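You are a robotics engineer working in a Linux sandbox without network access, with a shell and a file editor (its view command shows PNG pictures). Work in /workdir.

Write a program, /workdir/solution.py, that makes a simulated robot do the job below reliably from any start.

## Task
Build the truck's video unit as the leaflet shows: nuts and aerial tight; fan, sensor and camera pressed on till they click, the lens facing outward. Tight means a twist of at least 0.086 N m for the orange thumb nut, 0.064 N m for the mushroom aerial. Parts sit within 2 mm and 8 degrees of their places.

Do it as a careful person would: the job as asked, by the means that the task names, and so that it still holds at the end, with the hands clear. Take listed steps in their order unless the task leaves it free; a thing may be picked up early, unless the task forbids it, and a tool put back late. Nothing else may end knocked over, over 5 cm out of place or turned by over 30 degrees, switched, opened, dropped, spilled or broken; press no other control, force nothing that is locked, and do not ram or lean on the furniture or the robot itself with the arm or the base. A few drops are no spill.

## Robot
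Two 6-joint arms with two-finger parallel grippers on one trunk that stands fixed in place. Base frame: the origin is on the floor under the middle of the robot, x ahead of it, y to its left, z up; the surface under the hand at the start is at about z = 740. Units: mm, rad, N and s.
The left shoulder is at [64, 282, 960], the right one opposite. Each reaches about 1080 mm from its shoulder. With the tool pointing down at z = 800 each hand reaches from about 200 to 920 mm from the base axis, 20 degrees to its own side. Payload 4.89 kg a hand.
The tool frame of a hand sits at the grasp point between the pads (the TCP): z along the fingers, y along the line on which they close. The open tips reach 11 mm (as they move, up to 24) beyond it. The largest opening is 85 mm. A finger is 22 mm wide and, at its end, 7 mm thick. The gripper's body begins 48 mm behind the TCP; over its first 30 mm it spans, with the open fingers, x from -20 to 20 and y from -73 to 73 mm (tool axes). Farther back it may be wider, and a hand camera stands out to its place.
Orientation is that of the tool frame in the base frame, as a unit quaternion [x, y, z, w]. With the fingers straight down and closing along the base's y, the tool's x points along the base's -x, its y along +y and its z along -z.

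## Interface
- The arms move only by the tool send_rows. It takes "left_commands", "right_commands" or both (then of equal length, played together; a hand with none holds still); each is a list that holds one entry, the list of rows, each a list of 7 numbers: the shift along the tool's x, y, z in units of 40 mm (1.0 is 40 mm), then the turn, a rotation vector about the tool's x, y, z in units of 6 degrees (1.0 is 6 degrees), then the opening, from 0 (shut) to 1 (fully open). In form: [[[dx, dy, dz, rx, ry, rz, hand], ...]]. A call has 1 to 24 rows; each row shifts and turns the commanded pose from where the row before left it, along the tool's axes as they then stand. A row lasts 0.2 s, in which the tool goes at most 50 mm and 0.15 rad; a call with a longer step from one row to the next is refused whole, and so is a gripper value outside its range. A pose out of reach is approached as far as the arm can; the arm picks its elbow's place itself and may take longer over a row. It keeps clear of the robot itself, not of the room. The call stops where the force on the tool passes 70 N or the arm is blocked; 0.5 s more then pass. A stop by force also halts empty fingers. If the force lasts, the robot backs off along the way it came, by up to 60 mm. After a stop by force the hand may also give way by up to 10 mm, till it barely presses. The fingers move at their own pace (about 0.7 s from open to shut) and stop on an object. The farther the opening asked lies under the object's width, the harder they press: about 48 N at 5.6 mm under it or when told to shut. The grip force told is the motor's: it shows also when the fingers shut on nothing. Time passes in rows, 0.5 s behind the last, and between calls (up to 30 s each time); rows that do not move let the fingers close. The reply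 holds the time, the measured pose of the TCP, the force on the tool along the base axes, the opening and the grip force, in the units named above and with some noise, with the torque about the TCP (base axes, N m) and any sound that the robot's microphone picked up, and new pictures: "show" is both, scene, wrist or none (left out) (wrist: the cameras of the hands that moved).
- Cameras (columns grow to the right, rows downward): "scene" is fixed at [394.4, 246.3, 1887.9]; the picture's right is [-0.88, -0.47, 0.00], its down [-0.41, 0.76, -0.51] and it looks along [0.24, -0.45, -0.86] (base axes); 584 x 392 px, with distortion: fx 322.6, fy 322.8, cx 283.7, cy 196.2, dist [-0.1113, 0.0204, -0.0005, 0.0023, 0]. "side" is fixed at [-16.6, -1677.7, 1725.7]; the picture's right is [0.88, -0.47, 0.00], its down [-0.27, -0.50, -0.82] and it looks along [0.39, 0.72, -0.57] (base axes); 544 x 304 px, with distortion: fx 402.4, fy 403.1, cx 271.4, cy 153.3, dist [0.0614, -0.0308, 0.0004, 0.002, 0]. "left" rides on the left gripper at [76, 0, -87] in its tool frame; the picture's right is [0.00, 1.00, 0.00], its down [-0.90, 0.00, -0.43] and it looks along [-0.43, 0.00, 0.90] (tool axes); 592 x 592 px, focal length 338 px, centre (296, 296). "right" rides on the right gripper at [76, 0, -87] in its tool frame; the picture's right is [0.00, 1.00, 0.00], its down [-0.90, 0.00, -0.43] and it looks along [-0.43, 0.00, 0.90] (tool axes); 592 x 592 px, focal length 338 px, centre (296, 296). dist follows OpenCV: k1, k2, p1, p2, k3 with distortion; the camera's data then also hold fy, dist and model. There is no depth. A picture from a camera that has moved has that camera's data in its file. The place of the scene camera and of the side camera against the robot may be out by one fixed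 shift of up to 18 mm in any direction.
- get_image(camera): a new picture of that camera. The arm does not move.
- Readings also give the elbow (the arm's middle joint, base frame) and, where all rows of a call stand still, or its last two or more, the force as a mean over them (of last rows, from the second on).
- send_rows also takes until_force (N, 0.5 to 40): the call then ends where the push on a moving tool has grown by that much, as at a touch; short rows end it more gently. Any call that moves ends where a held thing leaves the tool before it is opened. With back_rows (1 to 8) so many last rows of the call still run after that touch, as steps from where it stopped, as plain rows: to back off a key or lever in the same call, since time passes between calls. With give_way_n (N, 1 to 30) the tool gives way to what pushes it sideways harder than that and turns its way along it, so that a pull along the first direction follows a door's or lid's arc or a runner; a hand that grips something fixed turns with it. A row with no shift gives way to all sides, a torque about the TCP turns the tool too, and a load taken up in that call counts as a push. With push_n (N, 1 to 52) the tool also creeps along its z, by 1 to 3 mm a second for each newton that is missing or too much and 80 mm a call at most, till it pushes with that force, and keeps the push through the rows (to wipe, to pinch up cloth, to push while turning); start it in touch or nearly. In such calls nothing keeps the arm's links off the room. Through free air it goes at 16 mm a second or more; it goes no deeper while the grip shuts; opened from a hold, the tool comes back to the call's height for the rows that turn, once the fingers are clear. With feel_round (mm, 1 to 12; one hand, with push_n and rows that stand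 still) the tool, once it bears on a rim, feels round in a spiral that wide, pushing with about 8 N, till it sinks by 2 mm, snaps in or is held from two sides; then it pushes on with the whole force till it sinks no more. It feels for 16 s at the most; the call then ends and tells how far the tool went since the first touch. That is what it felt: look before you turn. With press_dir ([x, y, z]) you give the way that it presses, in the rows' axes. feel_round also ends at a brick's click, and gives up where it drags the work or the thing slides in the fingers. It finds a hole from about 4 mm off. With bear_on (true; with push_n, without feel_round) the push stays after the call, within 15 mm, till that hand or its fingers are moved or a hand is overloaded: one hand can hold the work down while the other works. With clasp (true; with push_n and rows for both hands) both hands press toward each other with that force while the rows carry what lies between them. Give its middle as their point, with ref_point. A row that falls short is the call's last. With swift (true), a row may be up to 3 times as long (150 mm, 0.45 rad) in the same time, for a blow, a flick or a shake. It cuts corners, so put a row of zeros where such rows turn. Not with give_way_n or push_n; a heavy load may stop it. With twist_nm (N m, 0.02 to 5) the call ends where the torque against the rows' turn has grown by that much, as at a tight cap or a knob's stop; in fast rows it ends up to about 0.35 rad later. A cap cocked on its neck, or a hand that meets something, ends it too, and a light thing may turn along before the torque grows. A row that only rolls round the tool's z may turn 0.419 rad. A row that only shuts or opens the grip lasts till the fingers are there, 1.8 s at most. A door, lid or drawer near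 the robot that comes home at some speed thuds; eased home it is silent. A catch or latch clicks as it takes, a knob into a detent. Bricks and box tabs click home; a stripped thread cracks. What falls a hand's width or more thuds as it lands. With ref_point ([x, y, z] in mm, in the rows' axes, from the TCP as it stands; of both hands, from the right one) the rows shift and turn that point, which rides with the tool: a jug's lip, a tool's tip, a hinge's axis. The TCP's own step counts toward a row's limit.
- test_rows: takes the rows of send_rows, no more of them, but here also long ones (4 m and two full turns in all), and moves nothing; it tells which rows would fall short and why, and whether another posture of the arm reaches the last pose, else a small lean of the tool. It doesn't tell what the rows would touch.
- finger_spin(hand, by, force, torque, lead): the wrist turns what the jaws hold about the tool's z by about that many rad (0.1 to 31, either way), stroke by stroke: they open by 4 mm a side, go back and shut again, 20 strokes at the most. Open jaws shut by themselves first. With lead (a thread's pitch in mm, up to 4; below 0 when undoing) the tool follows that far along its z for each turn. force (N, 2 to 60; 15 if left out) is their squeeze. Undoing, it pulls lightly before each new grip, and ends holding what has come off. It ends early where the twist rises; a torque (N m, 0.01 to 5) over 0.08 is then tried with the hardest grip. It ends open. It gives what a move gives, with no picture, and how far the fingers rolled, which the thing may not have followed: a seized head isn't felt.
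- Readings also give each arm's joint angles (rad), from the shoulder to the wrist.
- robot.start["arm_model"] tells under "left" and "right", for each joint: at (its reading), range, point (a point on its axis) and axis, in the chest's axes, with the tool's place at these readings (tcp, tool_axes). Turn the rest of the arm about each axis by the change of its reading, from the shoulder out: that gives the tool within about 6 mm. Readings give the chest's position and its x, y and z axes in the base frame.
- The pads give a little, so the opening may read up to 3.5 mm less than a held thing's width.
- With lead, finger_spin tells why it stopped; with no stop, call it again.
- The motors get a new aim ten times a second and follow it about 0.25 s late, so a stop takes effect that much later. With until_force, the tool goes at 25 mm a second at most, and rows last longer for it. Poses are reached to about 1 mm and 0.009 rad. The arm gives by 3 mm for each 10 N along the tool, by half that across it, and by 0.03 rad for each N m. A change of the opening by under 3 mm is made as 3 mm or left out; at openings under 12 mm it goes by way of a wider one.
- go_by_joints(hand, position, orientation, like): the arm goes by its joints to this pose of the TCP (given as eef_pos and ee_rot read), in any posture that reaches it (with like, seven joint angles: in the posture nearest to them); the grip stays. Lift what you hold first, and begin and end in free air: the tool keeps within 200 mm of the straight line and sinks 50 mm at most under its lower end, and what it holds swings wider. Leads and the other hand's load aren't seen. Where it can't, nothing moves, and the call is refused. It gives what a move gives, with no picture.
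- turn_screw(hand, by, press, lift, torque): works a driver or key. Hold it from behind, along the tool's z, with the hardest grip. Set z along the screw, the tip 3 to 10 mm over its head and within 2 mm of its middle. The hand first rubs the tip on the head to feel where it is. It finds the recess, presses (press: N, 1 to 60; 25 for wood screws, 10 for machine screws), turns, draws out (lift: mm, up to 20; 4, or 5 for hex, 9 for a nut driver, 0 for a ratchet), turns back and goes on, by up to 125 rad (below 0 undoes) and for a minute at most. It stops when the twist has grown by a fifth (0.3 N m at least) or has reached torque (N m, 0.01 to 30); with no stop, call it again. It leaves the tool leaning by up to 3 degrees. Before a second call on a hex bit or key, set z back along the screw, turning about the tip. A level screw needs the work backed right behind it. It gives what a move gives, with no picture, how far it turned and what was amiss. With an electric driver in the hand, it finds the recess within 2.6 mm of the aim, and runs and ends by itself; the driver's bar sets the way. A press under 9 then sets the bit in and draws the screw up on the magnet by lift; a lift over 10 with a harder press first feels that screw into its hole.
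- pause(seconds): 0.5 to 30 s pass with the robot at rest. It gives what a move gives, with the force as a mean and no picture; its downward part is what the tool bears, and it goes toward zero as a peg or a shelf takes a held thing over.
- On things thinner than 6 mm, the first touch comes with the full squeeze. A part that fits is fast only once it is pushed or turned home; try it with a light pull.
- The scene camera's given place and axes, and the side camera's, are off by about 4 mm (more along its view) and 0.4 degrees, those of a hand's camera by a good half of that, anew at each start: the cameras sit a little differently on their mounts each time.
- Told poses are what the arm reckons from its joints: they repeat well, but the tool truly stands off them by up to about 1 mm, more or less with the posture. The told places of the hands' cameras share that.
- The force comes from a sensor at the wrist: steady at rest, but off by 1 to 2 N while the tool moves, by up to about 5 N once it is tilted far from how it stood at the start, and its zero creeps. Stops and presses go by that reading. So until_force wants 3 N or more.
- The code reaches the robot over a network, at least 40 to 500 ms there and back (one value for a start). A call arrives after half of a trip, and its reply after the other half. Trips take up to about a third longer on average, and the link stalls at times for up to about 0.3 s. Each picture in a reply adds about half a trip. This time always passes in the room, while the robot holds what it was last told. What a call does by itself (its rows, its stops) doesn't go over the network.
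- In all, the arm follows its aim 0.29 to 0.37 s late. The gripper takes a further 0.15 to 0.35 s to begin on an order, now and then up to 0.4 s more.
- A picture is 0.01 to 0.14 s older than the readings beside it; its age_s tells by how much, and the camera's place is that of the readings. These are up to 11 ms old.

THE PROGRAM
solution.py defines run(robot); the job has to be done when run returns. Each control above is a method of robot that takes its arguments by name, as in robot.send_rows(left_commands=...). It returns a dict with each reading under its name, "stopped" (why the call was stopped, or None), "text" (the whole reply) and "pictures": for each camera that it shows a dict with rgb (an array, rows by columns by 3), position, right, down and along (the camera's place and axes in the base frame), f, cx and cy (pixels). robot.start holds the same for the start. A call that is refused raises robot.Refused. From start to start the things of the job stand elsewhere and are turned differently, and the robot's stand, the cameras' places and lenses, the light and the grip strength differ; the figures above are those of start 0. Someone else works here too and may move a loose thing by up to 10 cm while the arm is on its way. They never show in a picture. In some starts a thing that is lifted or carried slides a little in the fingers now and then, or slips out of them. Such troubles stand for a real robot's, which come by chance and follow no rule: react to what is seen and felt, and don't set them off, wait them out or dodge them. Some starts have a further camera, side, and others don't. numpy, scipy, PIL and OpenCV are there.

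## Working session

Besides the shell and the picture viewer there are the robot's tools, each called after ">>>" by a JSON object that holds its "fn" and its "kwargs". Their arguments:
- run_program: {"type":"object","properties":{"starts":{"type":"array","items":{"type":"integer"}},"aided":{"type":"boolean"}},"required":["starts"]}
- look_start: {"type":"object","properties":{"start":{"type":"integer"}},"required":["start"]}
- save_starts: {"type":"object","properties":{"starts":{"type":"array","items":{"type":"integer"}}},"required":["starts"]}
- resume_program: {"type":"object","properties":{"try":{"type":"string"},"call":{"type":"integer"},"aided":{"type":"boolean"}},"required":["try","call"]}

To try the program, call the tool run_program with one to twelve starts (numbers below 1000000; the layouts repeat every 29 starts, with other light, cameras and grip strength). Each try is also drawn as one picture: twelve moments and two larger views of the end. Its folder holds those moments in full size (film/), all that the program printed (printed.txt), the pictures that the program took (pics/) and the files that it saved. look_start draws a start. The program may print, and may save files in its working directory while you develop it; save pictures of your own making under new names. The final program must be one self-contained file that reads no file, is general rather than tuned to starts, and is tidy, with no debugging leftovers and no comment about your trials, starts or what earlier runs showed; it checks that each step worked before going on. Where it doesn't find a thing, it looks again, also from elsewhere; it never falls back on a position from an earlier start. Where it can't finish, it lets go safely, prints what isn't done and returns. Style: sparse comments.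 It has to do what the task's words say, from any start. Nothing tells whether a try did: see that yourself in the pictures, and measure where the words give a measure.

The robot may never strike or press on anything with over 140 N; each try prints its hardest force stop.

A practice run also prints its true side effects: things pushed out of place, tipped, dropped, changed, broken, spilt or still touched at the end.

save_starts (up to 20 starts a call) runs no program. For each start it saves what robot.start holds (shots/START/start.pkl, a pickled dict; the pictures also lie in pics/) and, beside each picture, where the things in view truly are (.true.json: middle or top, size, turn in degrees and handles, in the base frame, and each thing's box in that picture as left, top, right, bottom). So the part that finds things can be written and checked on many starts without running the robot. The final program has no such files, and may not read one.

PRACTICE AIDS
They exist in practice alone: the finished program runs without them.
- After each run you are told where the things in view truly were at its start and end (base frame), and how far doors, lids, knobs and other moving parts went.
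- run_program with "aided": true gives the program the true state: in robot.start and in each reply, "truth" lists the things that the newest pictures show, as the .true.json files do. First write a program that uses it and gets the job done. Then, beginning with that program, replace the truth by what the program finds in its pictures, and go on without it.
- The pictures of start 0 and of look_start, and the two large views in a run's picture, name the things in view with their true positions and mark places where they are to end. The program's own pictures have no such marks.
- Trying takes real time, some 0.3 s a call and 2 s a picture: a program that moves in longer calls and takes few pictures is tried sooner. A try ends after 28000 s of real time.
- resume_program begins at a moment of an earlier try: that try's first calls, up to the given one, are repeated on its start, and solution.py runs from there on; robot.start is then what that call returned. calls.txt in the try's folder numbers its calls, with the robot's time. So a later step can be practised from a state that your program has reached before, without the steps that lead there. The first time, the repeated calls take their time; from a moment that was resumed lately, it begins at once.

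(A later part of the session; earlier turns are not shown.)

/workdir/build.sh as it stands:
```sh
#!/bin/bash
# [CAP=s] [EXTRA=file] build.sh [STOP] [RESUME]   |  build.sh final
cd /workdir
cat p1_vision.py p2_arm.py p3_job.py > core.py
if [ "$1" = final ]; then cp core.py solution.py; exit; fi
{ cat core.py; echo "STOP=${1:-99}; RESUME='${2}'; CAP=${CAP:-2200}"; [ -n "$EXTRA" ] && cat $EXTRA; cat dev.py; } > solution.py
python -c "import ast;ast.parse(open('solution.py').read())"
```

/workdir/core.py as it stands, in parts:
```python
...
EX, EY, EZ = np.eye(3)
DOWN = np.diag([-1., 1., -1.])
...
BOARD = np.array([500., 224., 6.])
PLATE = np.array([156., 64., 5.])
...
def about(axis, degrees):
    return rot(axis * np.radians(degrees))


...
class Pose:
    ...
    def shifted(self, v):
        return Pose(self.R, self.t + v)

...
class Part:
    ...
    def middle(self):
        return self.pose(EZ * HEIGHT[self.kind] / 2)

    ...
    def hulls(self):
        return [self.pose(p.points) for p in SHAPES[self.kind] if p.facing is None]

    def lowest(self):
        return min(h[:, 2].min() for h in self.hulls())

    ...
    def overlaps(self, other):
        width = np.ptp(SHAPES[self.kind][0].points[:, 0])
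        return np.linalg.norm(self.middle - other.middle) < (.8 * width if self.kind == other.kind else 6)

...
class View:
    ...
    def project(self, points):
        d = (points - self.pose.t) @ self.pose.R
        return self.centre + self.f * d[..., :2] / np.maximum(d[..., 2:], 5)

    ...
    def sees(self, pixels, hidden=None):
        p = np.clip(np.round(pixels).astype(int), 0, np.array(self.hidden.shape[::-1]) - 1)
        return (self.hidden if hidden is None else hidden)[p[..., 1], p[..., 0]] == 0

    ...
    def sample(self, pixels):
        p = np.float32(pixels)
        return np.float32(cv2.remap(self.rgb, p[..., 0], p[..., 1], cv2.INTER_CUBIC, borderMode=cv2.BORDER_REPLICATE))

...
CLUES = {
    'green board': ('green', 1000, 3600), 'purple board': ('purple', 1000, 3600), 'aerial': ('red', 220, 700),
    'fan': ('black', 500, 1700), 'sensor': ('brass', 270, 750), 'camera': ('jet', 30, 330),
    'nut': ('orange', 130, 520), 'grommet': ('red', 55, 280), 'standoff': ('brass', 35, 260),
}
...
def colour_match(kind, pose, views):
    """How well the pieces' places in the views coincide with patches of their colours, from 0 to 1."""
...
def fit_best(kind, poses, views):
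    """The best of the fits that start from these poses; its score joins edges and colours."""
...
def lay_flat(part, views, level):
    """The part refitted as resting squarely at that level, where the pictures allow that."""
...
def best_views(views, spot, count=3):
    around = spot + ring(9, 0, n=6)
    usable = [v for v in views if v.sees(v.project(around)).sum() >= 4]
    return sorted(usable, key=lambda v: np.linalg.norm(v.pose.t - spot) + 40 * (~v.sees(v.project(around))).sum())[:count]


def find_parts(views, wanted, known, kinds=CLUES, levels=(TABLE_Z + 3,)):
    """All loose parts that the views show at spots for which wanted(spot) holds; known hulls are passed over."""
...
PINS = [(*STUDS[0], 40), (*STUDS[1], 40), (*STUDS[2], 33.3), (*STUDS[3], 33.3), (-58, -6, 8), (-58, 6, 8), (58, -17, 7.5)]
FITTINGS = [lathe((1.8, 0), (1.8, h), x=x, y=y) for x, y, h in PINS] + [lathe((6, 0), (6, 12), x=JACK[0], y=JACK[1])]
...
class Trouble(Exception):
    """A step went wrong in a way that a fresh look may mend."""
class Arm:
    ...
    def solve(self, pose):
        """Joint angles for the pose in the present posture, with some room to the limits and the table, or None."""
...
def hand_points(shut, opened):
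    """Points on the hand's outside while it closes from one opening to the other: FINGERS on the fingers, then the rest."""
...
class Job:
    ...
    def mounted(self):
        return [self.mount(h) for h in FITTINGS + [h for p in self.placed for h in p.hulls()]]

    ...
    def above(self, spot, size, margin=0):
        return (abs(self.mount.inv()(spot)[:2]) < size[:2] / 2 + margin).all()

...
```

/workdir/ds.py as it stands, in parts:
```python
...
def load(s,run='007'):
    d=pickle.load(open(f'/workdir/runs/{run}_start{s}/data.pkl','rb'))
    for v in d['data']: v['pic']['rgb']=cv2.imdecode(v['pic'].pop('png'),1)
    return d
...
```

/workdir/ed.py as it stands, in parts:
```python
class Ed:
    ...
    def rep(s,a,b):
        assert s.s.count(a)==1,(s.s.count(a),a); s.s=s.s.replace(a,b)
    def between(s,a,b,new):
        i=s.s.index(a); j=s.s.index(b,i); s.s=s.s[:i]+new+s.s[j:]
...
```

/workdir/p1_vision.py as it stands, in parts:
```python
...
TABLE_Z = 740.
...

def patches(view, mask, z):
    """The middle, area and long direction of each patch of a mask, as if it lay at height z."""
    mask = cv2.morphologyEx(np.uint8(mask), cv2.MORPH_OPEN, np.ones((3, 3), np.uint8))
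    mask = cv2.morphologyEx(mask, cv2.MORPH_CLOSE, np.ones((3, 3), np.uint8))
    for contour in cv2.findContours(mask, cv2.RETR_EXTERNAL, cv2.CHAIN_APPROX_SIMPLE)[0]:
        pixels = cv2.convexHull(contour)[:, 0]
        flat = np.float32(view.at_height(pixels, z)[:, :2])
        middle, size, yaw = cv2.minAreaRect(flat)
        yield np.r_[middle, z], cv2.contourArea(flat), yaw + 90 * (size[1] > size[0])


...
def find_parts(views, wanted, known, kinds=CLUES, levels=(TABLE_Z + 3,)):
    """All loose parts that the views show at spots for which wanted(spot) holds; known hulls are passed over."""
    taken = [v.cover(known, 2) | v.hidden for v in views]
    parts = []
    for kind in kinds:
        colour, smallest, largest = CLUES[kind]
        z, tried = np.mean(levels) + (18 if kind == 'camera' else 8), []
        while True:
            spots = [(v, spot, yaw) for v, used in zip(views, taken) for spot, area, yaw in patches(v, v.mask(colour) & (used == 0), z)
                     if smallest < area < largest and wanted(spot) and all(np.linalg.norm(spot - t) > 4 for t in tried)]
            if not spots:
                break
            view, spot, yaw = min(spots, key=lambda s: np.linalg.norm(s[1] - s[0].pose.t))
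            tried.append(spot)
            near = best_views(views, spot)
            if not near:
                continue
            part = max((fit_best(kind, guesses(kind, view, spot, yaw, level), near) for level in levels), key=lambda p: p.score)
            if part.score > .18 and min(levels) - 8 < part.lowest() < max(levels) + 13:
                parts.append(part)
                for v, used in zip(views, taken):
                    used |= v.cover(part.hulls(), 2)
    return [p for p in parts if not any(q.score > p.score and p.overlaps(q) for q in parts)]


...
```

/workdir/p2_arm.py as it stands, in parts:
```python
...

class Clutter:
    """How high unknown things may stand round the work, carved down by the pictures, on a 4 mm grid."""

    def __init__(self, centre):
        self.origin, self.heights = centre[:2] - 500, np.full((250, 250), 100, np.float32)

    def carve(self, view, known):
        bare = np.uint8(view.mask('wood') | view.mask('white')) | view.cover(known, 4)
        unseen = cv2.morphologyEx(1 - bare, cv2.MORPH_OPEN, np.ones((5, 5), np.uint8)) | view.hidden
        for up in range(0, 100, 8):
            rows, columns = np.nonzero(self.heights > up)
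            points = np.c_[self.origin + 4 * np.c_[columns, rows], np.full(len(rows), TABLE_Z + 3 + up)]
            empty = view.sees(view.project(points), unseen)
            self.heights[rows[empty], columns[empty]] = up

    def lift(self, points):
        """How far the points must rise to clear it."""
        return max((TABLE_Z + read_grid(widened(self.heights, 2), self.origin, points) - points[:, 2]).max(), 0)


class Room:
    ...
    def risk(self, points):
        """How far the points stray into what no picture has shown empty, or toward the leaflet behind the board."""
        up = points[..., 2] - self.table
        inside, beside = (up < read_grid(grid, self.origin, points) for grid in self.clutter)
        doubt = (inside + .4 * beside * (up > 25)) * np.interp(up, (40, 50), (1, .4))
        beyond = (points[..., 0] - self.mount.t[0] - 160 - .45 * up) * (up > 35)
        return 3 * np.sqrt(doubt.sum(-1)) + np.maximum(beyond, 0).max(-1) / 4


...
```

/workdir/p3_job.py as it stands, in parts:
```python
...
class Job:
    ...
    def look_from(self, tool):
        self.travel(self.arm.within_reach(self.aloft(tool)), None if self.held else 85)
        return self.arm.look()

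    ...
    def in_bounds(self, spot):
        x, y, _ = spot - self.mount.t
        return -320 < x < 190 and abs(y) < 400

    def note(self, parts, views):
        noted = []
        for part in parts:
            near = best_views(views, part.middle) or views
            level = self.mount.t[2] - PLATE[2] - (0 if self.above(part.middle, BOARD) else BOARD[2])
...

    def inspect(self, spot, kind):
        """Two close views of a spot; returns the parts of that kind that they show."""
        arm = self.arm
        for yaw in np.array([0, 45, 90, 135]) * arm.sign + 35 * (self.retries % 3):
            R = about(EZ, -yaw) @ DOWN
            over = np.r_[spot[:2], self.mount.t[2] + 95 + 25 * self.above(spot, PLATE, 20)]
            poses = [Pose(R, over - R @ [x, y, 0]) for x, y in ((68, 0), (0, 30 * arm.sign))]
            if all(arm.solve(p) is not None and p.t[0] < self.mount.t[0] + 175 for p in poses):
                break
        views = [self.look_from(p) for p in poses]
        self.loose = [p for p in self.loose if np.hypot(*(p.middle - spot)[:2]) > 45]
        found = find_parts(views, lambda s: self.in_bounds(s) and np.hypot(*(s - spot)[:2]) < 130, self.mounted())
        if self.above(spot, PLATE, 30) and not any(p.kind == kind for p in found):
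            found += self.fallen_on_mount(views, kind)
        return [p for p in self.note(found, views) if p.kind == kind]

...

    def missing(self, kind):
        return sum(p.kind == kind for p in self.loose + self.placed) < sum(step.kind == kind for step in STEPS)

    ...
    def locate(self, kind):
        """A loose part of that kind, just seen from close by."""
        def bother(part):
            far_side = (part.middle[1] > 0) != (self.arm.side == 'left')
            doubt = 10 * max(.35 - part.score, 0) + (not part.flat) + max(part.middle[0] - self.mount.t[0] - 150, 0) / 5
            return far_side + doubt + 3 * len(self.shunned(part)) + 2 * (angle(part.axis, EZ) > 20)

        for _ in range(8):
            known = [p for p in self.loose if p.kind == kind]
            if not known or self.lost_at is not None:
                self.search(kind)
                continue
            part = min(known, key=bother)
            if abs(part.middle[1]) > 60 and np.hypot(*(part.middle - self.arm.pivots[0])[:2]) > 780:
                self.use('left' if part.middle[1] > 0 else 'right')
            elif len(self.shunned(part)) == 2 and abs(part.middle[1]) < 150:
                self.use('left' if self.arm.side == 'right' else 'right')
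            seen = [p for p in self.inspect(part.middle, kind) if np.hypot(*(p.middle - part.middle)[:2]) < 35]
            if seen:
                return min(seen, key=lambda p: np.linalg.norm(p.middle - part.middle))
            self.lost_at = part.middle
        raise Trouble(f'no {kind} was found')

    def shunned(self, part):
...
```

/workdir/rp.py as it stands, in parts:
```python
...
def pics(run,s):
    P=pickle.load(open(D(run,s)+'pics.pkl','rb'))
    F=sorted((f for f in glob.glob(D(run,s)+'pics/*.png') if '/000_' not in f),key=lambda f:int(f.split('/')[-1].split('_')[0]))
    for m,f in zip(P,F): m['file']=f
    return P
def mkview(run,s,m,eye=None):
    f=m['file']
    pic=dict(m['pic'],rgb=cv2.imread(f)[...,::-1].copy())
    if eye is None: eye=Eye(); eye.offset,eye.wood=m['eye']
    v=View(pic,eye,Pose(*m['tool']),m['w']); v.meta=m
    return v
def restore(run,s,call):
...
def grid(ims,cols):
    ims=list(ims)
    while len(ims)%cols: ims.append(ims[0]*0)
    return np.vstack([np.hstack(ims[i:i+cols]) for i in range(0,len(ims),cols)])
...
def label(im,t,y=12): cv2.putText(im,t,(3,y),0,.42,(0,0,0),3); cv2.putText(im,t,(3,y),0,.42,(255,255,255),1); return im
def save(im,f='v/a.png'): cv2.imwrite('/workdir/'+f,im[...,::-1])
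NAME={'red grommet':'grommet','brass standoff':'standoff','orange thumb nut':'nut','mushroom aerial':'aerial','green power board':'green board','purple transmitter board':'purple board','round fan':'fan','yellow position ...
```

View /workdir/start0/pics/000_scene.png

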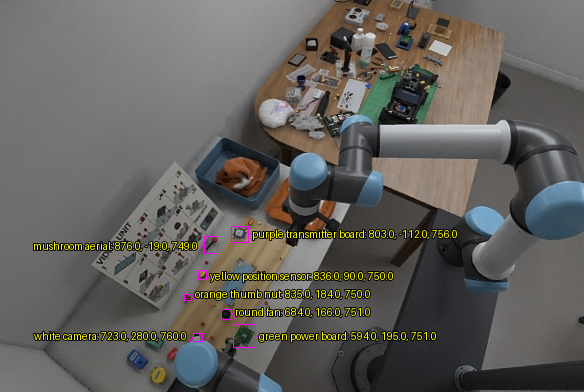

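```bash
cd /workdir; ls runs | tail -15; ls shots | head -40; cat shots/15/pics/000_scene.true.json 2>/dev/null | python -c "
import json,sys
d=json.load(sys.stdin)
for t in (d if isinstance(d,list) else d.get('things',d)): print(t)
" | cut -c1-250
```

```text
012_start6
012_start7
013_start16
014_start30
014_start31
014_start33
014_start34
014_start37
014_start38
014_start39
014_start40
014_start43
014_start44
014_start46
014_start47
0
1
10
11
12
13
14
15
16
17
18
19
2
20
21
22
23
24
25
26
27
28
3
4
5
6
7
8
9
{'name': 'red grommet', 'centre': [770.0, 288.0, 751.0], 'size': [12.0, 11.0, 10.0], 'yaw': 117.0, 'tilt': 0, 'foot_top_z': [746.0, 756.0]}
{'name': 'brass standoff', 'centre': [598.0, 156.0, 753.0], 'size': [10.0, 10.0, 14.0], 'yaw': -16.0, 'tilt': 0, 'foot_top_z': [746.0, 760.0]}
{'name': 'red grommet', 'centre': [773.0, 121.0, 751.0], 'size': [12.0, 11.0, 10.0], 'yaw': 71.0, 'tilt': 0, 'foot_top_z': [746.0, 756.0]}
{'name': 'brass standoff', 'centre': [583.0, 114.0, 753.0], 'size': [10.0, 10.0, 14.0], 'yaw': 38.0, 'tilt': 0, 'foot_top_z': [746.0, 760.0]}
{'name': 'red grommet', 'centre': [620.0, -107.0, 751.0], 'size': [12.0, 11.0, 10.0], 'yaw': 68.0, 'tilt': 0, 'foot_top_z': [746.0, 756.0]}
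{'name': 'brass standoff', 'centre': [597.0, 48.0, 753.0], 'size': [10.0, 10.0, 14.0], 'yaw': 114.0, 'tilt': 0, 'foot_top_z': [746.0, 760.0]}
{'name': 'red grommet', 'centre': [728.0, -75.0, 751.0], 'size': [12.0, 11.0, 10.0], 'yaw': -8.0, 'tilt': 0, 'foot_top_z': [746.0, 756.0]}
{'name': 'brass standoff', 'centre': [604.0, -10.0, 753.0], 'size': [10.0, 10.0, 14.0], 'yaw': -41.0, 'tilt': 0, 'foot_top_z': [746.0, 760.0]}
{'name': 'green power board', 'centre': [656.0, 245.0, 752.0], 'size': [52.0, 52.0, 13.0], 'yaw': 171.0, 'tilt': 0, 'foot_top_z': [746.0, 759.0], 'box': [130, 277, 151, 297]}
{'name': 'purple transmitter board', 'centre': [531.0, -31.0, 753.0], 'size': [52.0, 52.0, 20.0], 'yaw': 172.0, 'tilt': 7, 'foot_top_z': [740.0, 767.0], 'box': [221, 254, 242, 274]}
{'name': 'orange thumb nut', 'centre': [562.0, 48.0, 754.0], 'size': [16.0, 16.0, 20.0], 'yaw': 165.0, 'tilt': 90, 'foot_top_z': [744.0, 764.0], 'box': [203, 268, 210, 274]}
{'name': 'orange thumb nut', 'centre': [734.0, 284.0, 754.0], 'size': [16.0, 16.0, 20.0], 'yaw': -41.0, 'tilt': 90, 'foot_top_z': [744.0, 764.0]}
{'name': 'round fan', 'centre': [543.0, 178.0, 749.0], 'size': [32.0, 32.0, 11.0], 'yaw': 121.0, 'tilt': 14, 'foot_top_z': [738.0, 760.0], 'box': [172, 294, 182, 305]}
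{'name': 'white camera', 'centre': [787.0, 249.0, 758.0], 'size': [30.0, 24.0, 28.0], 'yaw': -57.0, 'tilt': 23, 'foot_top_z': [740.0, 775.0], 'box': [113, 252, 126, 263]}
{'name': 'yellow position sensor', 'centre': [788.0, -112.0, 750.0], 'size': [24.0, 24.0, 14.0], 'yaw': 176.0, 'tilt': 16, 'foot_top_z': [740.0, 760.0], 'box': [202, 197, 210, 204]}
{'name': 'mushroom aerial', 'centre': [749.0, 5.0, 755.0], 'size': [22.0, 22.0, 67.0], 'yaw': -91.0, 'tilt': 86, 'foot_top_z': [739.0, 771.0], 'box': [176, 218, 194, 232]}
```

```bash
cd /workdir && ls runs/014_start44 | head -30; ls runs/014_start44/film | head -20; cat shots/15/pics/000_scene.json; cat ds.py | head -40
```

```text
calls.txt
ck_120.z
ck_150.z
ck_175.z
ck_203.z
ck_227.z
ck_251.z
ck_275.z
ck_299.z
ck_324.z
ck_390.z
ck_449.z
ck_482.z
ck_544.z
ck_645.z
ck_66.z
ck_711.z
ck_812.z
ck_861.z
ck_922.z
ck_94.z
film
film.png
log.txt
pics
pics.pkl
printed.txt
solution.py
00_0s.png
01_45s.png
02_88s.png
03_145s.png
04_204s.png
05_312s.png
06_429s.png
07_798s.png
08_959s.png
09_1202s.png
10_1411s.png
11_1719s.png
{"position": [-101.8, 276.7, 2174.0], "right": [-0.655, -0.7557, 0.0], "down": [-0.6262, 0.5428, -0.5596], "along": [0.4229, -0.3665, -0.8287], "f": 476.7, "cx": 283.7, "cy": 196.2, "fy": 477.0, "dist": [-0.1113, 0.0204, -0.0005, 0.0023, 0], "model": "radial", "age_s": 0.082}import pickle,cv2,glob,numpy as np
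def load(s,run='007'):
    d=pickle.load(open(f'/workdir/runs/{run}_start{s}/data.pkl','rb'))
    for v in d['data']: v['pic']['rgb']=cv2.imdecode(v['pic'].pop('png'),1)
    return d
S=[0,3,6,12,13,16,19,20,21,26]
def proj(p,X):
    d=np.asarray(X,float)-p['position']; z=d@p['along']
    return np.stack([p['cx']+p['f']*(d@p['right'])/z,p['cy']+p['f']*(d@p['down'])/z],-1),z
def cropat(im,u,h,n):
    A=np.array([[n/(2*h),0,n/2-.5-u[0]*n/(2*h)],[0,n/(2*h),n/2-.5-u[1]*n/(2*h)]])
    return cv2.warpAffine(im,A,(n,n),flags=cv2.INTER_CUBIC)
def grid(ims,cols):
    ims=list(ims)
    while len(ims)%cols: ims.append(ims[0]*0)
    return np.vstack([np.hstack(ims[i:i+cols]) for i in range(0,len(ims),cols)])
def partviews(d,name,xy):
    return [v for v in d['data'] if v['tag']=='part:%s:%d,%d'%(name,xy[0],xy[1])]
def find(d,key):
    return [t for t in d['start_truth'] if key in t['name']]
```

```bash
cd /workdir && cat > o1.py <<'E'
from rp import *
import sys
ims=[]
for run,s in [('014',k) for k in (30,31,33,34,37,38,39,40,43,44,46,47)]:
    P=pics(run,s); M=P[8]['mount'][1]
    xs=np.arange(300,-280,-2.); ys=np.arange(450,-450,-2.)
    G=np.stack([M[0]+xs[:,None]+0*ys,M[1]+ys+0*xs[:,None],np.full((len(xs),len(ys)),740.)],-1)
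    out=np.zeros(G.shape[:2]+(3,),np.uint8); best=np.full(G.shape[:2],1e9)
    for m in P[:24]:
        v=mkview(run,s,m); u=v.project(G); ok=v.sees(u)&(((G-v.pose.t)@v.pose.R[:,2])>20)
        d=np.linalg.norm((G-v.pose.t)[...,:2],axis=-1)/(v.pose.t[2]-740)
        k=ok&(d<best); out[k]=np.uint8(np.clip(v.sample(u)[k],0,255)); best[k]=d[k]
    for x in (160,200,235): cv2.line(out,(0,int((300-x)/2)),(449,int((300-x)/2)),(255,0,255),1) if x==200 else None
    for y in range(-400,401,100): cv2.line(out,(int((450-y)/2),45),(int((450-y)/2),55),(255,0,255),1)
    ims.append(label(out,'%d M %.0f %.0f'%(s,*M[:2])))
save(grid(ims,3))
E
python o1.py
```

```text
(no output)
```

View /workdir/v/a.png

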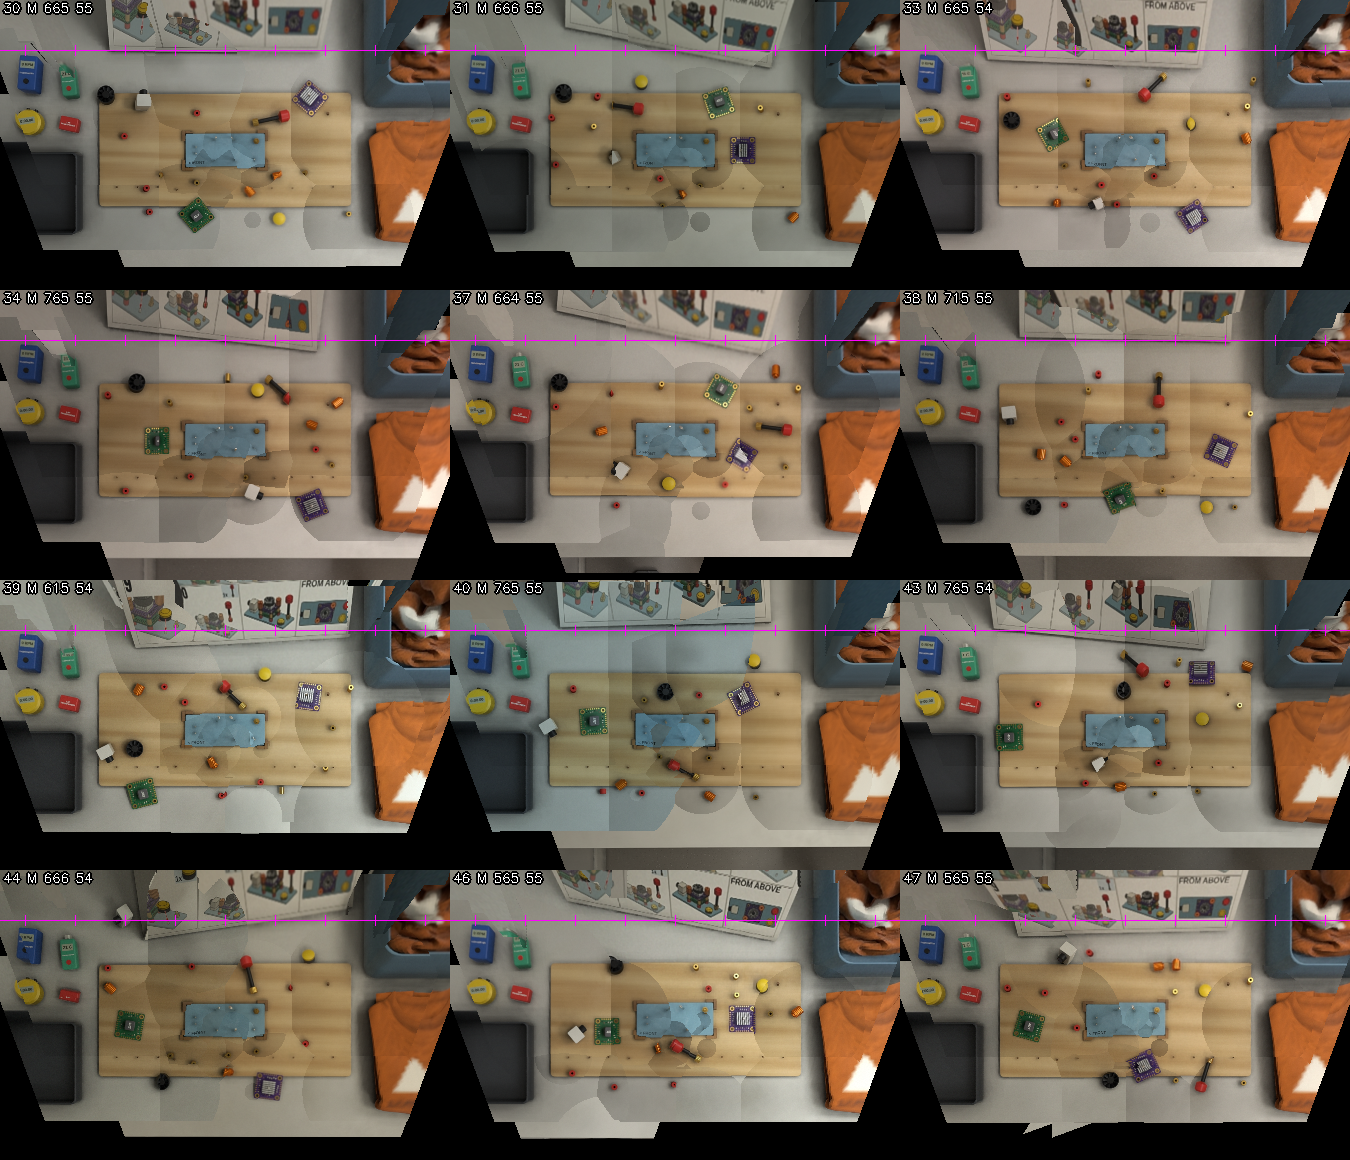

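```bash
cd /workdir && cat > f1.py <<'E'
# false positives outside the usual area: survey views of recorded runs
from rp import *
import sys,time
for run,s in [('014',k) for k in map(int,sys.argv[1:])]:
    P=pics(run,s); job=restore(run,s,0); M=job.mount.t
    for side in('right','left'):
        ms=[m for m in P[:20] if m['side']==side and m['ctx'][-1:]==['get_bearings']]
        ms=[ms[2]]+ms[5:9]
        views=[mkview(run,s,m,job.arms[side].eye) for m in ms]
        t=time.time()
        parts=find_parts(views,lambda p:-320<(p-M)[0]<260 and abs((p-M)[1])<400,job.mounted())
        T=[t for m in ms for t in m['truth']]
        tr=[];fa=[]
        for p in parts:
            near=best_views(views,p.middle) or views
            q=lay_flat(p,near,M[2]-5-(0 if job.above(p.middle,BOARD) else 6))
            d=min([np.linalg.norm(p.middle-t['centre']) for t in T if NAME.get(t['name'])==p.kind]+[99])
            if d>10: fa.append('%s(%.0f %.0f) s%.2f low%.0f %s'%(p.kind,*(p.middle-M)[:2],q.score,p.lowest(),'FLAT' if q.flat else ''))
            else: tr.append('%s%.0f'%(p.kind[:2],100*q.score))
        print(s,side,' '.join(tr),'| FALSE',fa,flush=True)
E
(python f1.py 30 31 33 34 37 38 > /tmp/a.txt & python f1.py 39 40 43 44 46 47 > /tmp/b.txt; wait); cat /tmp/a.txt /tmp/b.txt
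```

```text
30 right gr40 pu21 ae34 se36 nu38 nu46 gr39 st32 st30 st32 st23 | FALSE ['standoff(242 -51) s0.26 low741 ']
30 left gr34 pu38 ae51 fa44 se49 ca30 nu49 nu56 gr62 gr49 gr49 gr53 st42 st42 | FALSE []
31 right gr26 pu30 ae35 se39 nu45 nu46 gr49 gr59 st38 st41 st28 st36 | FALSE ['standoff(210 -166) s0.23 low739 ', 'standoff(233 -60) s0.26 low740 ']
31 left gr19 ae38 fa39 se38 ca27 nu49 gr53 gr51 gr52 gr50 st37 st28 st35 st44 | FALSE ['standoff(207 -198) s0.26 low744 ']
33 right gr37 pu43 ae43 se29 ca40 nu44 nu48 gr57 gr58 gr58 st44 st36 st33 st26 | FALSE []
33 left gr29 ae35 fa39 se35 ca27 nu43 gr43 gr44 gr48 gr51 st35 st26 | FALSE ['sensor(253 214) s0.29 low735 ', 'camera(216 -55) s0.20 low746 ', 'grommet(236 -173) s0.27 low743 FLAT', 'standoff(203 -150) s0.27 low742 ']
34 right gr27 pu20 ae27 fa45 se28 ca30 nu40 nu44 gr48 gr48 st32 st30 st31 st24 | FALSE ['standoff(237 -46) s0.23 low740 ']
34 left gr29 ae31 fa35 se29 nu43 gr42 gr50 gr46 st34 st37 st29 | FALSE ['standoff(221 -191) s0.28 low742 ']
37 right pu28 ae36 se21 ca31 nu40 nu31 gr49 gr45 gr50 st25 st28 st29 st27 | FALSE ['standoff(242 -37) s0.24 low740 ']
37 left gr20 pu21 fa44 se31 ca36 nu50 nu40 gr63 gr61 gr58 gr59 st39 st41 | FALSE ['standoff(30 -173) s0.26 low743 ', 'standoff(215 -180) s0.24 low742 ']
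38 right gr43 pu22 ae41 se38 nu34 gr54 gr53 gr48 gr55 st33 st32 st41 | FALSE ['camera(203 -372) s0.22 low745 ', 'standoff(242 -186) s0.23 low740 ', 'standoff(245 -74) s0.25 low741 ']
38 left gr33 ae35 fa35 ca30 nu43 nu40 gr48 gr50 gr49 gr45 st41 st36 | FALSE []
39 right pu31 ae45 se37 nu36 nu52 gr58 gr52 gr66 gr56 st39 st39 st36 st44 | FALSE ['camera(203 -372) s0.25 low745 ', 'grommet(257 -225) s0.24 low743 ', 'standoff(226 -222) s0.27 low742 FLAT']
39 left gr50 ae37 fa50 se35 ca36 nu46 nu46 gr62 gr60 gr60 gr61 st27 | FALSE []
40 right gr53 pu28 ae48 fa48 se47 nu47 nu57 gr52 gr67 st37 st39 st39 st17 | FALSE ['fan(-77 -287) s0.20 low739 ', 'standoff(259 -50) s0.27 low740 ']
40 left gr41 pu28 ae34 fa56 se51 ca37 nu50 gr63 gr62 gr58 gr64 st41 st36 st48 | FALSE []
43 right pu36 ae49 fa59 se32 ca42 nu58 nu44 gr66 gr61 gr63 gr61 st38 st34 st44 st36 | FALSE ['camera(218 -48) s0.23 low751 ', 'standoff(219 -17) s0.28 low740 ']
43 left gr28 ae49 fa54 se28 ca30 nu50 gr47 gr50 gr46 gr55 st25 st28 | FALSE ['camera(225 -68) s0.36 low742 ', 'grommet(236 -184) s0.29 low742 ', 'standoff(205 -160) s0.28 low742 ', 'standoff(217 -53) s0.23 low740 ']
44 right pu41 ae40 se36 nu45 gr54 gr42 gr43 st25 st32 st31 st29 | FALSE ['fan(-119 114) s0.20 low741 ']
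44 left gr38 ae40 fa45 se45 ca32 nu48 nu47 gr60 gr55 gr59 st45 st43 st37 st34 | FALSE ['camera(-125 -29) s0.19 low743 ']
46 right gr53 pu38 ae45 fa48 se43 nu53 nu48 gr69 gr66 gr57 st49 st48 st50 st49 | FALSE ['camera(208 -369) s0.23 low739 ', 'camera(219 -98) s0.20 low752 ', 'grommet(227 -181) s0.25 low746 ', 'standoff(201 -177) s0.25 low742 FLAT', 'standoff(225 -72) s0.26 low740 ']
46 left gr29 ae32 fa36 se28 ca27 nu42 gr43 gr46 gr47 gr51 st31 st29 st29 | FALSE []
47 right pu32 ae39 fa48 se29 ca34 nu42 nu44 gr58 gr54 gr54 st22 st22 st36 st33 | FALSE ['camera(275 -46) s0.19 low743 ', 'grommet(251 -180) s0.22 low744 ', 'standoff(221 -70) s0.20 low741 FLAT', 'standoff(222 -179) s0.24 low743 FLAT', 'standoff(241 200) s0.32 low742 ']
47 left gr48 pu44 fa54 se41 ca33 nu55 nu56 gr66 gr68 gr61 gr67 st51 | FALSE []
```

```bash
cd /workdir && cat > f1.py <<'E'
# false positives outside the usual area: survey views of recorded runs
from rp import *
import sys,time
for run,s in [('014',k) for k in map(int,sys.argv[1:])]:
    P=pics(run,s); job=restore(run,s,0); M=job.mount.t
    for side in('right','left'):
        ms=[m for m in P[:20] if m['side']==side and m['ctx'][-1:]==['get_bearings']]
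        ms=[ms[2]]+ms[5:9]
        views=[mkview(run,s,m,job.arms[side].eye) for m in ms]
        parts=find_parts(views,lambda p:-320<(p-M)[0]<260 and abs((p-M)[1])<400,job.mounted())
        T=[t for m in ms for t in m['truth']]
        tr=[];fa=[]
        for p in parts:
            near=best_views(views,p.middle) or views
            cm=[colour_match(p.kind,p.pose,[v]) for v in near]
            d=min([np.linalg.norm(p.middle-t['centre']) for t in T if NAME.get(t['name'])==p.kind]+[99])
            if d>10: fa.append('%s(%.0f %.0f) s%.2f %s'%(p.kind[:4],*(p.middle-M)[:2],p.score,np.round(cm,2)))
            else: tr.append('%s%.0f'%(p.kind[:2],100*min(cm)))
        print(s,side[0],' '.join(tr),'| FALSE',fa,flush=True)
E
(python f1.py 30 31 33 34 37 38 > /tmp/a.txt & python f1.py 39 40 43 44 46 47 > /tmp/b.txt; wait); cat /tmp/a.txt /tmp/b.txt
```

```text
30 r gr67 pu36 ae68 se55 nu80 nu74 gr87 st83 st86 st62 st31 | FALSE ['stan(242 -51) s0.26 [0.59]']
30 l gr48 pu54 ae70 fa85 se85 ca62 nu90 nu77 gr86 gr79 gr81 gr90 st72 st77 | FALSE []
31 r gr51 pu39 ae80 se77 nu94 nu83 gr87 gr88 st85 st81 st74 st82 | FALSE ['stan(210 -166) s0.23 [0.74]', 'stan(233 -60) s0.26 [0.56]']
31 l gr47 ae71 fa89 se61 ca64 nu92 gr84 gr84 gr79 gr82 st83 st78 st88 st77 | FALSE ['stan(207 -198) s0.26 [0.   0.   0.   0.   0.86]']
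33 r gr55 pu52 ae70 se50 ca89 nu70 nu0 gr91 gr87 gr93 st79 st70 st55 st50 | FALSE []
33 l gr54 ae53 fa89 se76 ca73 nu86 gr80 gr80 gr89 gr73 st78 st50 | FALSE ['sens(253 214) s0.29 [0.6]', 'came(216 -55) s0.20 [0.   0.   0.   0.29 0.68]', 'grom(236 -173) s0.26 [0.   0.   0.   0.   0.76]', 'stan(203 -150) s0.27 [0.9]']
34 r gr48 pu28 ae60 fa96 se47 ca62 nu81 nu81 gr89 gr79 st85 st60 st82 st55 | FALSE ['stan(237 -46) s0.23 [0.57]']
34 l gr59 ae56 fa87 se50 nu90 gr75 gr87 gr76 st78 st75 st57 | FALSE ['stan(221 -191) s0.28 [0.92]']
37 r pu38 ae71 se45 ca65 nu93 nu69 gr85 gr84 gr88 st34 st52 st65 st64 | FALSE ['stan(242 -37) s0.24 [0.55]']
37 l gr46 pu26 fa87 se46 ca72 nu93 nu82 gr84 gr82 gr85 gr84 st71 st73 | FALSE ['stan(30 -173) s0.26 [0.62 0.66]', 'stan(215 -180) s0.24 [0.9]']
38 r gr70 pu21 ae65 se47 nu95 gr81 gr83 gr67 gr86 st67 st60 st85 | FALSE ['came(203 -372) s0.22 [0.  0.  0.  0.8 0. ]', 'stan(242 -186) s0.23 [0.72]', 'stan(245 -74) s0.25 [0.6]']
38 l gr63 ae66 fa90 ca66 nu91 nu81 gr84 gr80 gr85 gr72 st81 st80 | FALSE []
39 r pu41 ae73 se54 nu93 nu78 gr89 gr91 gr88 gr88 st48 st51 st47 st59 | FALSE ['came(203 -372) s0.25 [0.   0.   0.   0.77 0.  ]', 'grom(257 -225) s0.24 [0.77]', 'stan(226 -222) s0.27 [0.73]']
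39 l gr69 ae49 fa88 se61 ca68 nu80 nu81 gr88 gr85 gr83 gr89 st61 | FALSE []
40 r gr65 pu45 ae75 fa92 se72 nu87 nu96 gr88 gr91 st77 st75 st79 st19 | FALSE ['fan(-77 -287) s0.20 [0.7]', 'stan(259 -50) s0.27 [0.55]']
40 l gr54 pu35 ae61 fa76 se84 ca65 nu71 gr79 gr83 gr87 gr79 st75 st44 st77 | FALSE []
43 r pu54 ae69 fa91 se46 ca79 nu92 nu74 gr86 gr76 gr95 gr82 st55 st50 st63 st49 | FALSE ['came(218 -48) s0.23 [0.62]', 'stan(219 -17) s0.28 [0.62 0.  ]']
43 l gr57 ae61 fa79 se64 ca55 nu83 gr80 gr84 gr73 gr84 st59 st58 | FALSE ['came(225 -68) s0.36 [0.   0.   0.   0.17 0.7 ]', 'grom(236 -184) s0.29 [0.74]', 'stan(205 -160) s0.28 [0.89]', 'stan(217 -53) s0.23 [0.55]']
44 r pu59 ae76 se62 nu94 gr81 gr82 gr79 st82 st81 st82 st82 | FALSE ['fan(-119 114) s0.20 [0.86]']
44 l gr60 ae40 fa89 se79 ca66 nu94 nu89 gr74 gr83 gr77 st82 st81 st78 st77 | FALSE ['came(-125 -29) s0.19 [0.58]']
46 r gr66 pu39 ae72 fa94 se47 nu91 nu61 gr87 gr89 gr0 st71 st39 st70 st69 | FALSE ['came(208 -369) s0.23 [0.   0.   0.   0.77 0.  ]', 'came(219 -98) s0.20 [0.59 0.27]', 'grom(227 -181) s0.25 [0.85]', 'stan(201 -177) s0.30 [0.75]', 'stan(225 -72) s0.26 [0.58]']
46 l gr61 ae53 fa86 se73 ca57 nu91 gr81 gr89 gr83 gr80 st65 st42 st58 | FALSE []
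47 r pu52 ae66 fa97 se48 ca73 nu83 nu77 gr81 gr75 gr82 st56 st48 st68 st63 | FALSE ['came(275 -46) s0.19 [0.67]', 'grom(251 -180) s0.22 [0.81]', 'stan(221 -70) s0.25 [0.62]', 'stan(222 -179) s0.25 [0.74]', 'stan(241 200) s0.32 [0.  0.  0.  0.  0.8]']
47 l gr59 pu44 fa90 se72 ca71 nu80 nu89 gr91 gr89 gr83 gr79 st71 | FALSE []
```

```bash
cd /workdir && cat ed.py && cat > /tmp/e.py <<'E'
from ed import Ed
e=Ed('p2_arm.py')
e.rep('''class Clutter:''','''def past_leaflet(points, mount):
    """How far the points reach into the space where the leaflet may lean, behind the board."""
    up = points[..., 2] - TABLE_Z
    return np.maximum((points[..., 0] - mount.t[0] - 160 - .45 * up) * (up > 35), 0).max(-1)


class Clutter:''')
e.rep('''        beyond = (points[..., 0] - self.mount.t[0] - 160 - .45 * up) * (up > 35)
        return 3 * np.sqrt(doubt.sum(-1)) + np.maximum(beyond, 0).max(-1) / 4''','''        return 3 * np.sqrt(doubt.sum(-1)) + past_leaflet(points, self.mount) / 4''')
e.rep('''what no picture has shown empty, or toward the leaflet behind the board."""''','''what no picture has shown empty, or toward the leaflet."""''')
e.save()
e=Ed('p1_vision.py')
e.rep('''def patches(view, mask, z):
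    """The middle, area and long direction of each patch of a mask, as if it lay at height z."""
    mask = cv2.morphologyEx(np.uint8(mask), cv2.MORPH_OPEN, np.ones((3, 3), np.uint8))
    mask = cv2.morphologyEx(mask, cv2.MORPH_CLOSE, np.ones((3, 3), np.uint8))
''','''def patches(view, mask, z, streak=0):
    """The middle, area and long direction of each patch of a mask, as if it lay at height z; streaks that thin (mm) are cut off."""
    mask = np.uint8(mask)
    for operation, size in ((cv2.MORPH_OPEN, 3), (cv2.MORPH_CLOSE, 3), (cv2.MORPH_OPEN, int(streak * view.f / (view.pose.t[2] - z)) | 1)):
        mask = cv2.morphologyEx(mask, operation, np.ones((size, size), np.uint8))
''')
e.rep('''            spots = [(v, spot, yaw) for v, used in zip(views, taken) for spot, area, yaw in patches(v, v.mask(colour) & (used == 0), z)
''','''            spots = [(v, spot, yaw) for v, used in zip(views, taken)
                     for spot, area, yaw in patches(v, v.mask(colour) & (used == 0), z, 6 * (kind == 'fan'))
''')
e.save()
e=Ed('p3_job.py')
e.rep('''        return -320 < x < 190 and abs(y) < 400

    def note(self, parts, views):
        noted = []
        for part in parts:
''','''        return -320 < x < 250 and abs(y) < 400

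    def credible(self, part, views):
        """Among the leaflet's prints and the other things round the board, only what two views agree on counts."""
        x, y, _ = part.middle - self.mount.t
        return (x < 170 and abs(y) < 290) or sum(colour_match(part.kind, part.pose, [v]) > .3 for v in views) > 1

    def note(self, parts, views):
        noted = []
        for part in [p for p in parts if self.credible(p, views)]:
''')
i=e.s.index('    def inspect(self') if hasattr(e,'s') else None
print(i)
e.save()
E
PYTHONPATH=. python /tmp/e.py
```

```text
class Ed:
    def __init__(s,f): s.f=f; s.s=open(f).read()
    def rep(s,a,b):
        assert s.s.count(a)==1,(s.s.count(a),a); s.s=s.s.replace(a,b)
    def between(s,a,b,new):
        i=s.s.index(a); j=s.s.index(b,i); s.s=s.s[:i]+new+s.s[j:]
    def save(s): open(s.f,'w').write(s.s)
6692
```

```bash
cd /workdir && cat > /tmp/e.py <<'E'
from ed import Ed
e=Ed('p3_job.py')
e.between('    def inspect(self','    def missing(self','''    def close_views(self, spot):
        arm, options = self.arm, []
        over = np.r_[spot[:2], self.mount.t[2] + 95 + 25 * self.above(spot, PLATE, 20)]
        for yaw in np.array([0, 45, 90, 135]) * arm.sign + 35 * ((self.retries + 1) % 3 - 1):
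            R = about(EZ, -yaw) @ DOWN
            poses = [Pose(R, over - R @ [x, y, 0]) for x, y in ((68, 0), (0, 30 * arm.sign))]
            back = max(past_leaflet(p(hand_points(85, 85)), self.mount) for p in poses)
            options.append([p.shifted(-EX * back) for p in poses])
            if back < 25 and all(arm.solve(p) is not None for p in options[-1]):
                return [self.look_from(p) for p in options[-1]]
        return [self.look_from(p) for p in options[0]]

    def inspect(self, spot, kind):
        """Looks closely at a spot; returns the parts of that kind that are seen."""
        views = self.close_views(spot)
        found = find_parts(views, lambda s: self.in_bounds(s) and np.hypot(*(s - spot)[:2]) < 130, self.mounted())
        for part in [p for p in self.loose if np.hypot(*(p.middle - spot)[:2]) < 45]:
            self.loose.remove(part)
            again = fit_best(part.kind, [part.pose], views)
            if again.score > .28 and not any(again.overlaps(p) for p in found):
                found.append(again)
        found = self.note(found, views)
        if self.above(spot, PLATE, 30) and not any(p.kind == kind for p in found):
            found = self.note(self.fallen_on_mount(views, kind), views)
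        return [p for p in found if p.kind == kind]

    def fallen_on_mount(self, views, kind):
        alike = [p for p in self.placed if CLUES[p.kind][0] == CLUES[kind][0]]
        known = [self.mount(h) for h in FITTINGS[-1:] + [h for p in alike for h in p.hulls()]] + [h for p in self.loose for h in p.hulls()]
        found = find_parts(views, lambda s: self.above(s, PLATE, 30), known, [kind], self.mount.t[2] + np.array([0, 12, 26, 38]))
        seats = np.array([self.mount([x, y, 0])[:2] for x, y, _ in PINS[:4]])
        return [p for p in found if p.score > .25 and np.linalg.norm(seats - p.middle[:2], axis=1).min() > 4]

''')
e.rep('''            self.lost_at = part.middle
        raise Trouble(f'no {kind} was found')''','''            self.lost_at = part.middle
            self.retries += 1
        raise Trouble(f'no {kind} was found')''')
e.save()
E
PYTHONPATH=. python /tmp/e.py; ./build.sh 99; cat cams.py; grep -n "TROUBLE\|> search\|> inspect\|< inspect\|< locate\|CHECKPOINT\|< note" runs/014_start33/log.txt | cut -c1-260 | sed -n '/step 7/,/step 8/p'
```

```text
from rp import *
import pickle
def sets(name='white camera'):
    out=[]
    for d in sorted(glob.glob('runs/01[0-9]_start*')):
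        run,s=d.split('/')[1].split('_start'); s=int(s)
        try: P=pics(run,s)
        except Exception as e: continue
        seen=set()
        for a,b in zip(P,P[1:]):
            if a['ctx'][-1:]==['inspect'] and b['ctx'][-1:]==['inspect'] and b['n']-a['n']<=4 and 'file' in b and a.get('truth'):
                t=[t for t in a['truth'] if t['name']==name]
                if not t: continue
                t=t[0]
                if np.hypot(*(np.array(t['centre'])-b['tool'][1])[:2])<60 and a['mount'] and np.hypot(*(np.array(t['centre'])-a['mount'][1])[:2])>70:
                    key=(tuple(t['centre']),t['tilt'])
                    if sum(k==key for k,_ in seen)>=3: continue
                    seen.add((key,a['n'])); out.append((run,s,a,b,t))
    return out
if __name__=='__main__':
    S=sets()
    for run,s,a,b,t in S: print(run,s,a['n'],t['centre'],t['tilt'],t['yaw'])
471:CHECKPOINT call 257 step 7 t382 cpu 26
475:   > inspect [[ 798.12 -198.88  747.75], standoff]
481:    < note [<nut 685.9 -185.7 754.8 ax[ 0.94  0.34 -0.  ] s0.51 low746.7>]
482:   < inspect []
483:   > search [standoff]
489:    < note [<aerial 784.9 -1.0 753.2 ax[-0.74  0.65  0.19] s0.44 low740.0>, <sensor 714.5 -76.9 753.7 ax[ 0. -0.  1.] s0.39 low746.7>, <nut 686.5 -185.8 754.8 ax[0.94 0.33 0.  ] s0.50 low746.7>, <standoff 798.3 -199.0 747.7 ax[-0.  0.  1.] s0.24 low740.7>]
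490:   > inspect [[ 798.29 -198.99  747.74], standoff]
496:    < note [<nut 686.0 -185.6 754.7 ax[ 0.94  0.34 -0.  ] s0.49 low746.7>]
497:   < inspect []
498:   > search [standoff]
504:    < note [<aerial 785.0 -1.0 753.2 ax[-0.74  0.65  0.2 ] s0.47 low739.5>, <sensor 714.4 -76.9 753.7 ax[ 0. -0.  1.] s0.34 low746.7>, <nut 686.3 -185.9 754.8 ax[0.94 0.33 0.  ] s0.49 low746.7>, <standoff 798.4 -199.1 747.7 ax[-0.  0.  1.] s0.25 low740.7>]
505:   > inspect [[ 798.4  -199.14  747.74], standoff]
511:    < note [<nut 686.0 -185.6 754.8 ax[ 0.94  0.34 -0.  ] s0.49 low746.7>]
512:   < inspect []
513:   > search [standoff]
519:    < note [<aerial 784.9 -0.9 752.8 ax[-0.72  0.66  0.2 ] s0.45 low739.3>, <sensor 714.4 -76.9 753.7 ax[-0. -0.  1.] s0.40 low746.7>, <nut 686.4 -185.7 754.8 ax[0.94 0.33 0.  ] s0.47 low746.7>, <standoff 798.1 -199.0 747.7 ax[-0.  0.  1.] s0.27 low740.7>]
520:   > inspect [[ 798.13 -198.96  747.74], standoff]
526:    < note [<nut 686.1 -185.7 754.8 ax[ 0.94  0.33 -0.  ] s0.51 low746.7>]
527:   < inspect []
528:   > search [standoff]
534:    < note [<aerial 785.2 -0.8 753.3 ax[-0.74  0.64  0.21] s0.48 low739.6>, <sensor 714.6 -76.7 753.7 ax[ 0. -0.  1.] s0.38 low746.7>, <nut 686.5 -185.7 754.7 ax[0.94 0.33 0.  ] s0.47 low746.7>, <standoff 798.3 -199.0 747.7 ax[-0.  0.  1.] s0.29 low740.7>]
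535:!!! TROUBLE no standoff was found
538:CHECKPOINT call 306 step 7 t491 cpu 72
542:   > search [standoff]
548:    < note [<aerial 785.6 -0.1 751.5 ax[-0.73  0.66  0.18] s0.45 low738.7>, <sensor 714.7 -76.9 753.7 ax[ 0. -0.  1.] s0.43 low746.7>, <nut 686.7 -185.9 754.8 ax[ 0.94  0.33 -0.  ] s0.47 low746.7>, <standoff 798.5 -199.0 747.7 ax[-0.  0.  1.] s0.27 low740.
549:   > inspect [[ 798.47 -199.02  747.74], standoff]
555:    < note [<nut 686.0 -185.8 754.7 ax[ 0.94  0.33 -0.  ] s0.47 low746.7>, <standoff 798.3 -199.0 747.7 ax[-0. -0.  1.] s0.31 low740.7>]
556:   < inspect [<standoff 798.3 -199.0 747.7 ax[-0. -0.  1.] s0.31 low740.7>]
557:  < locate <standoff 798.3 -199.0 747.7 ax[-0. -0.  1.] s0.31 low740.7> truth [799.0, -198.0, 747.0] tilt 0 yaw -93.0
605:CHECKPOINT call 340 step 8 t545 cpu 78
```

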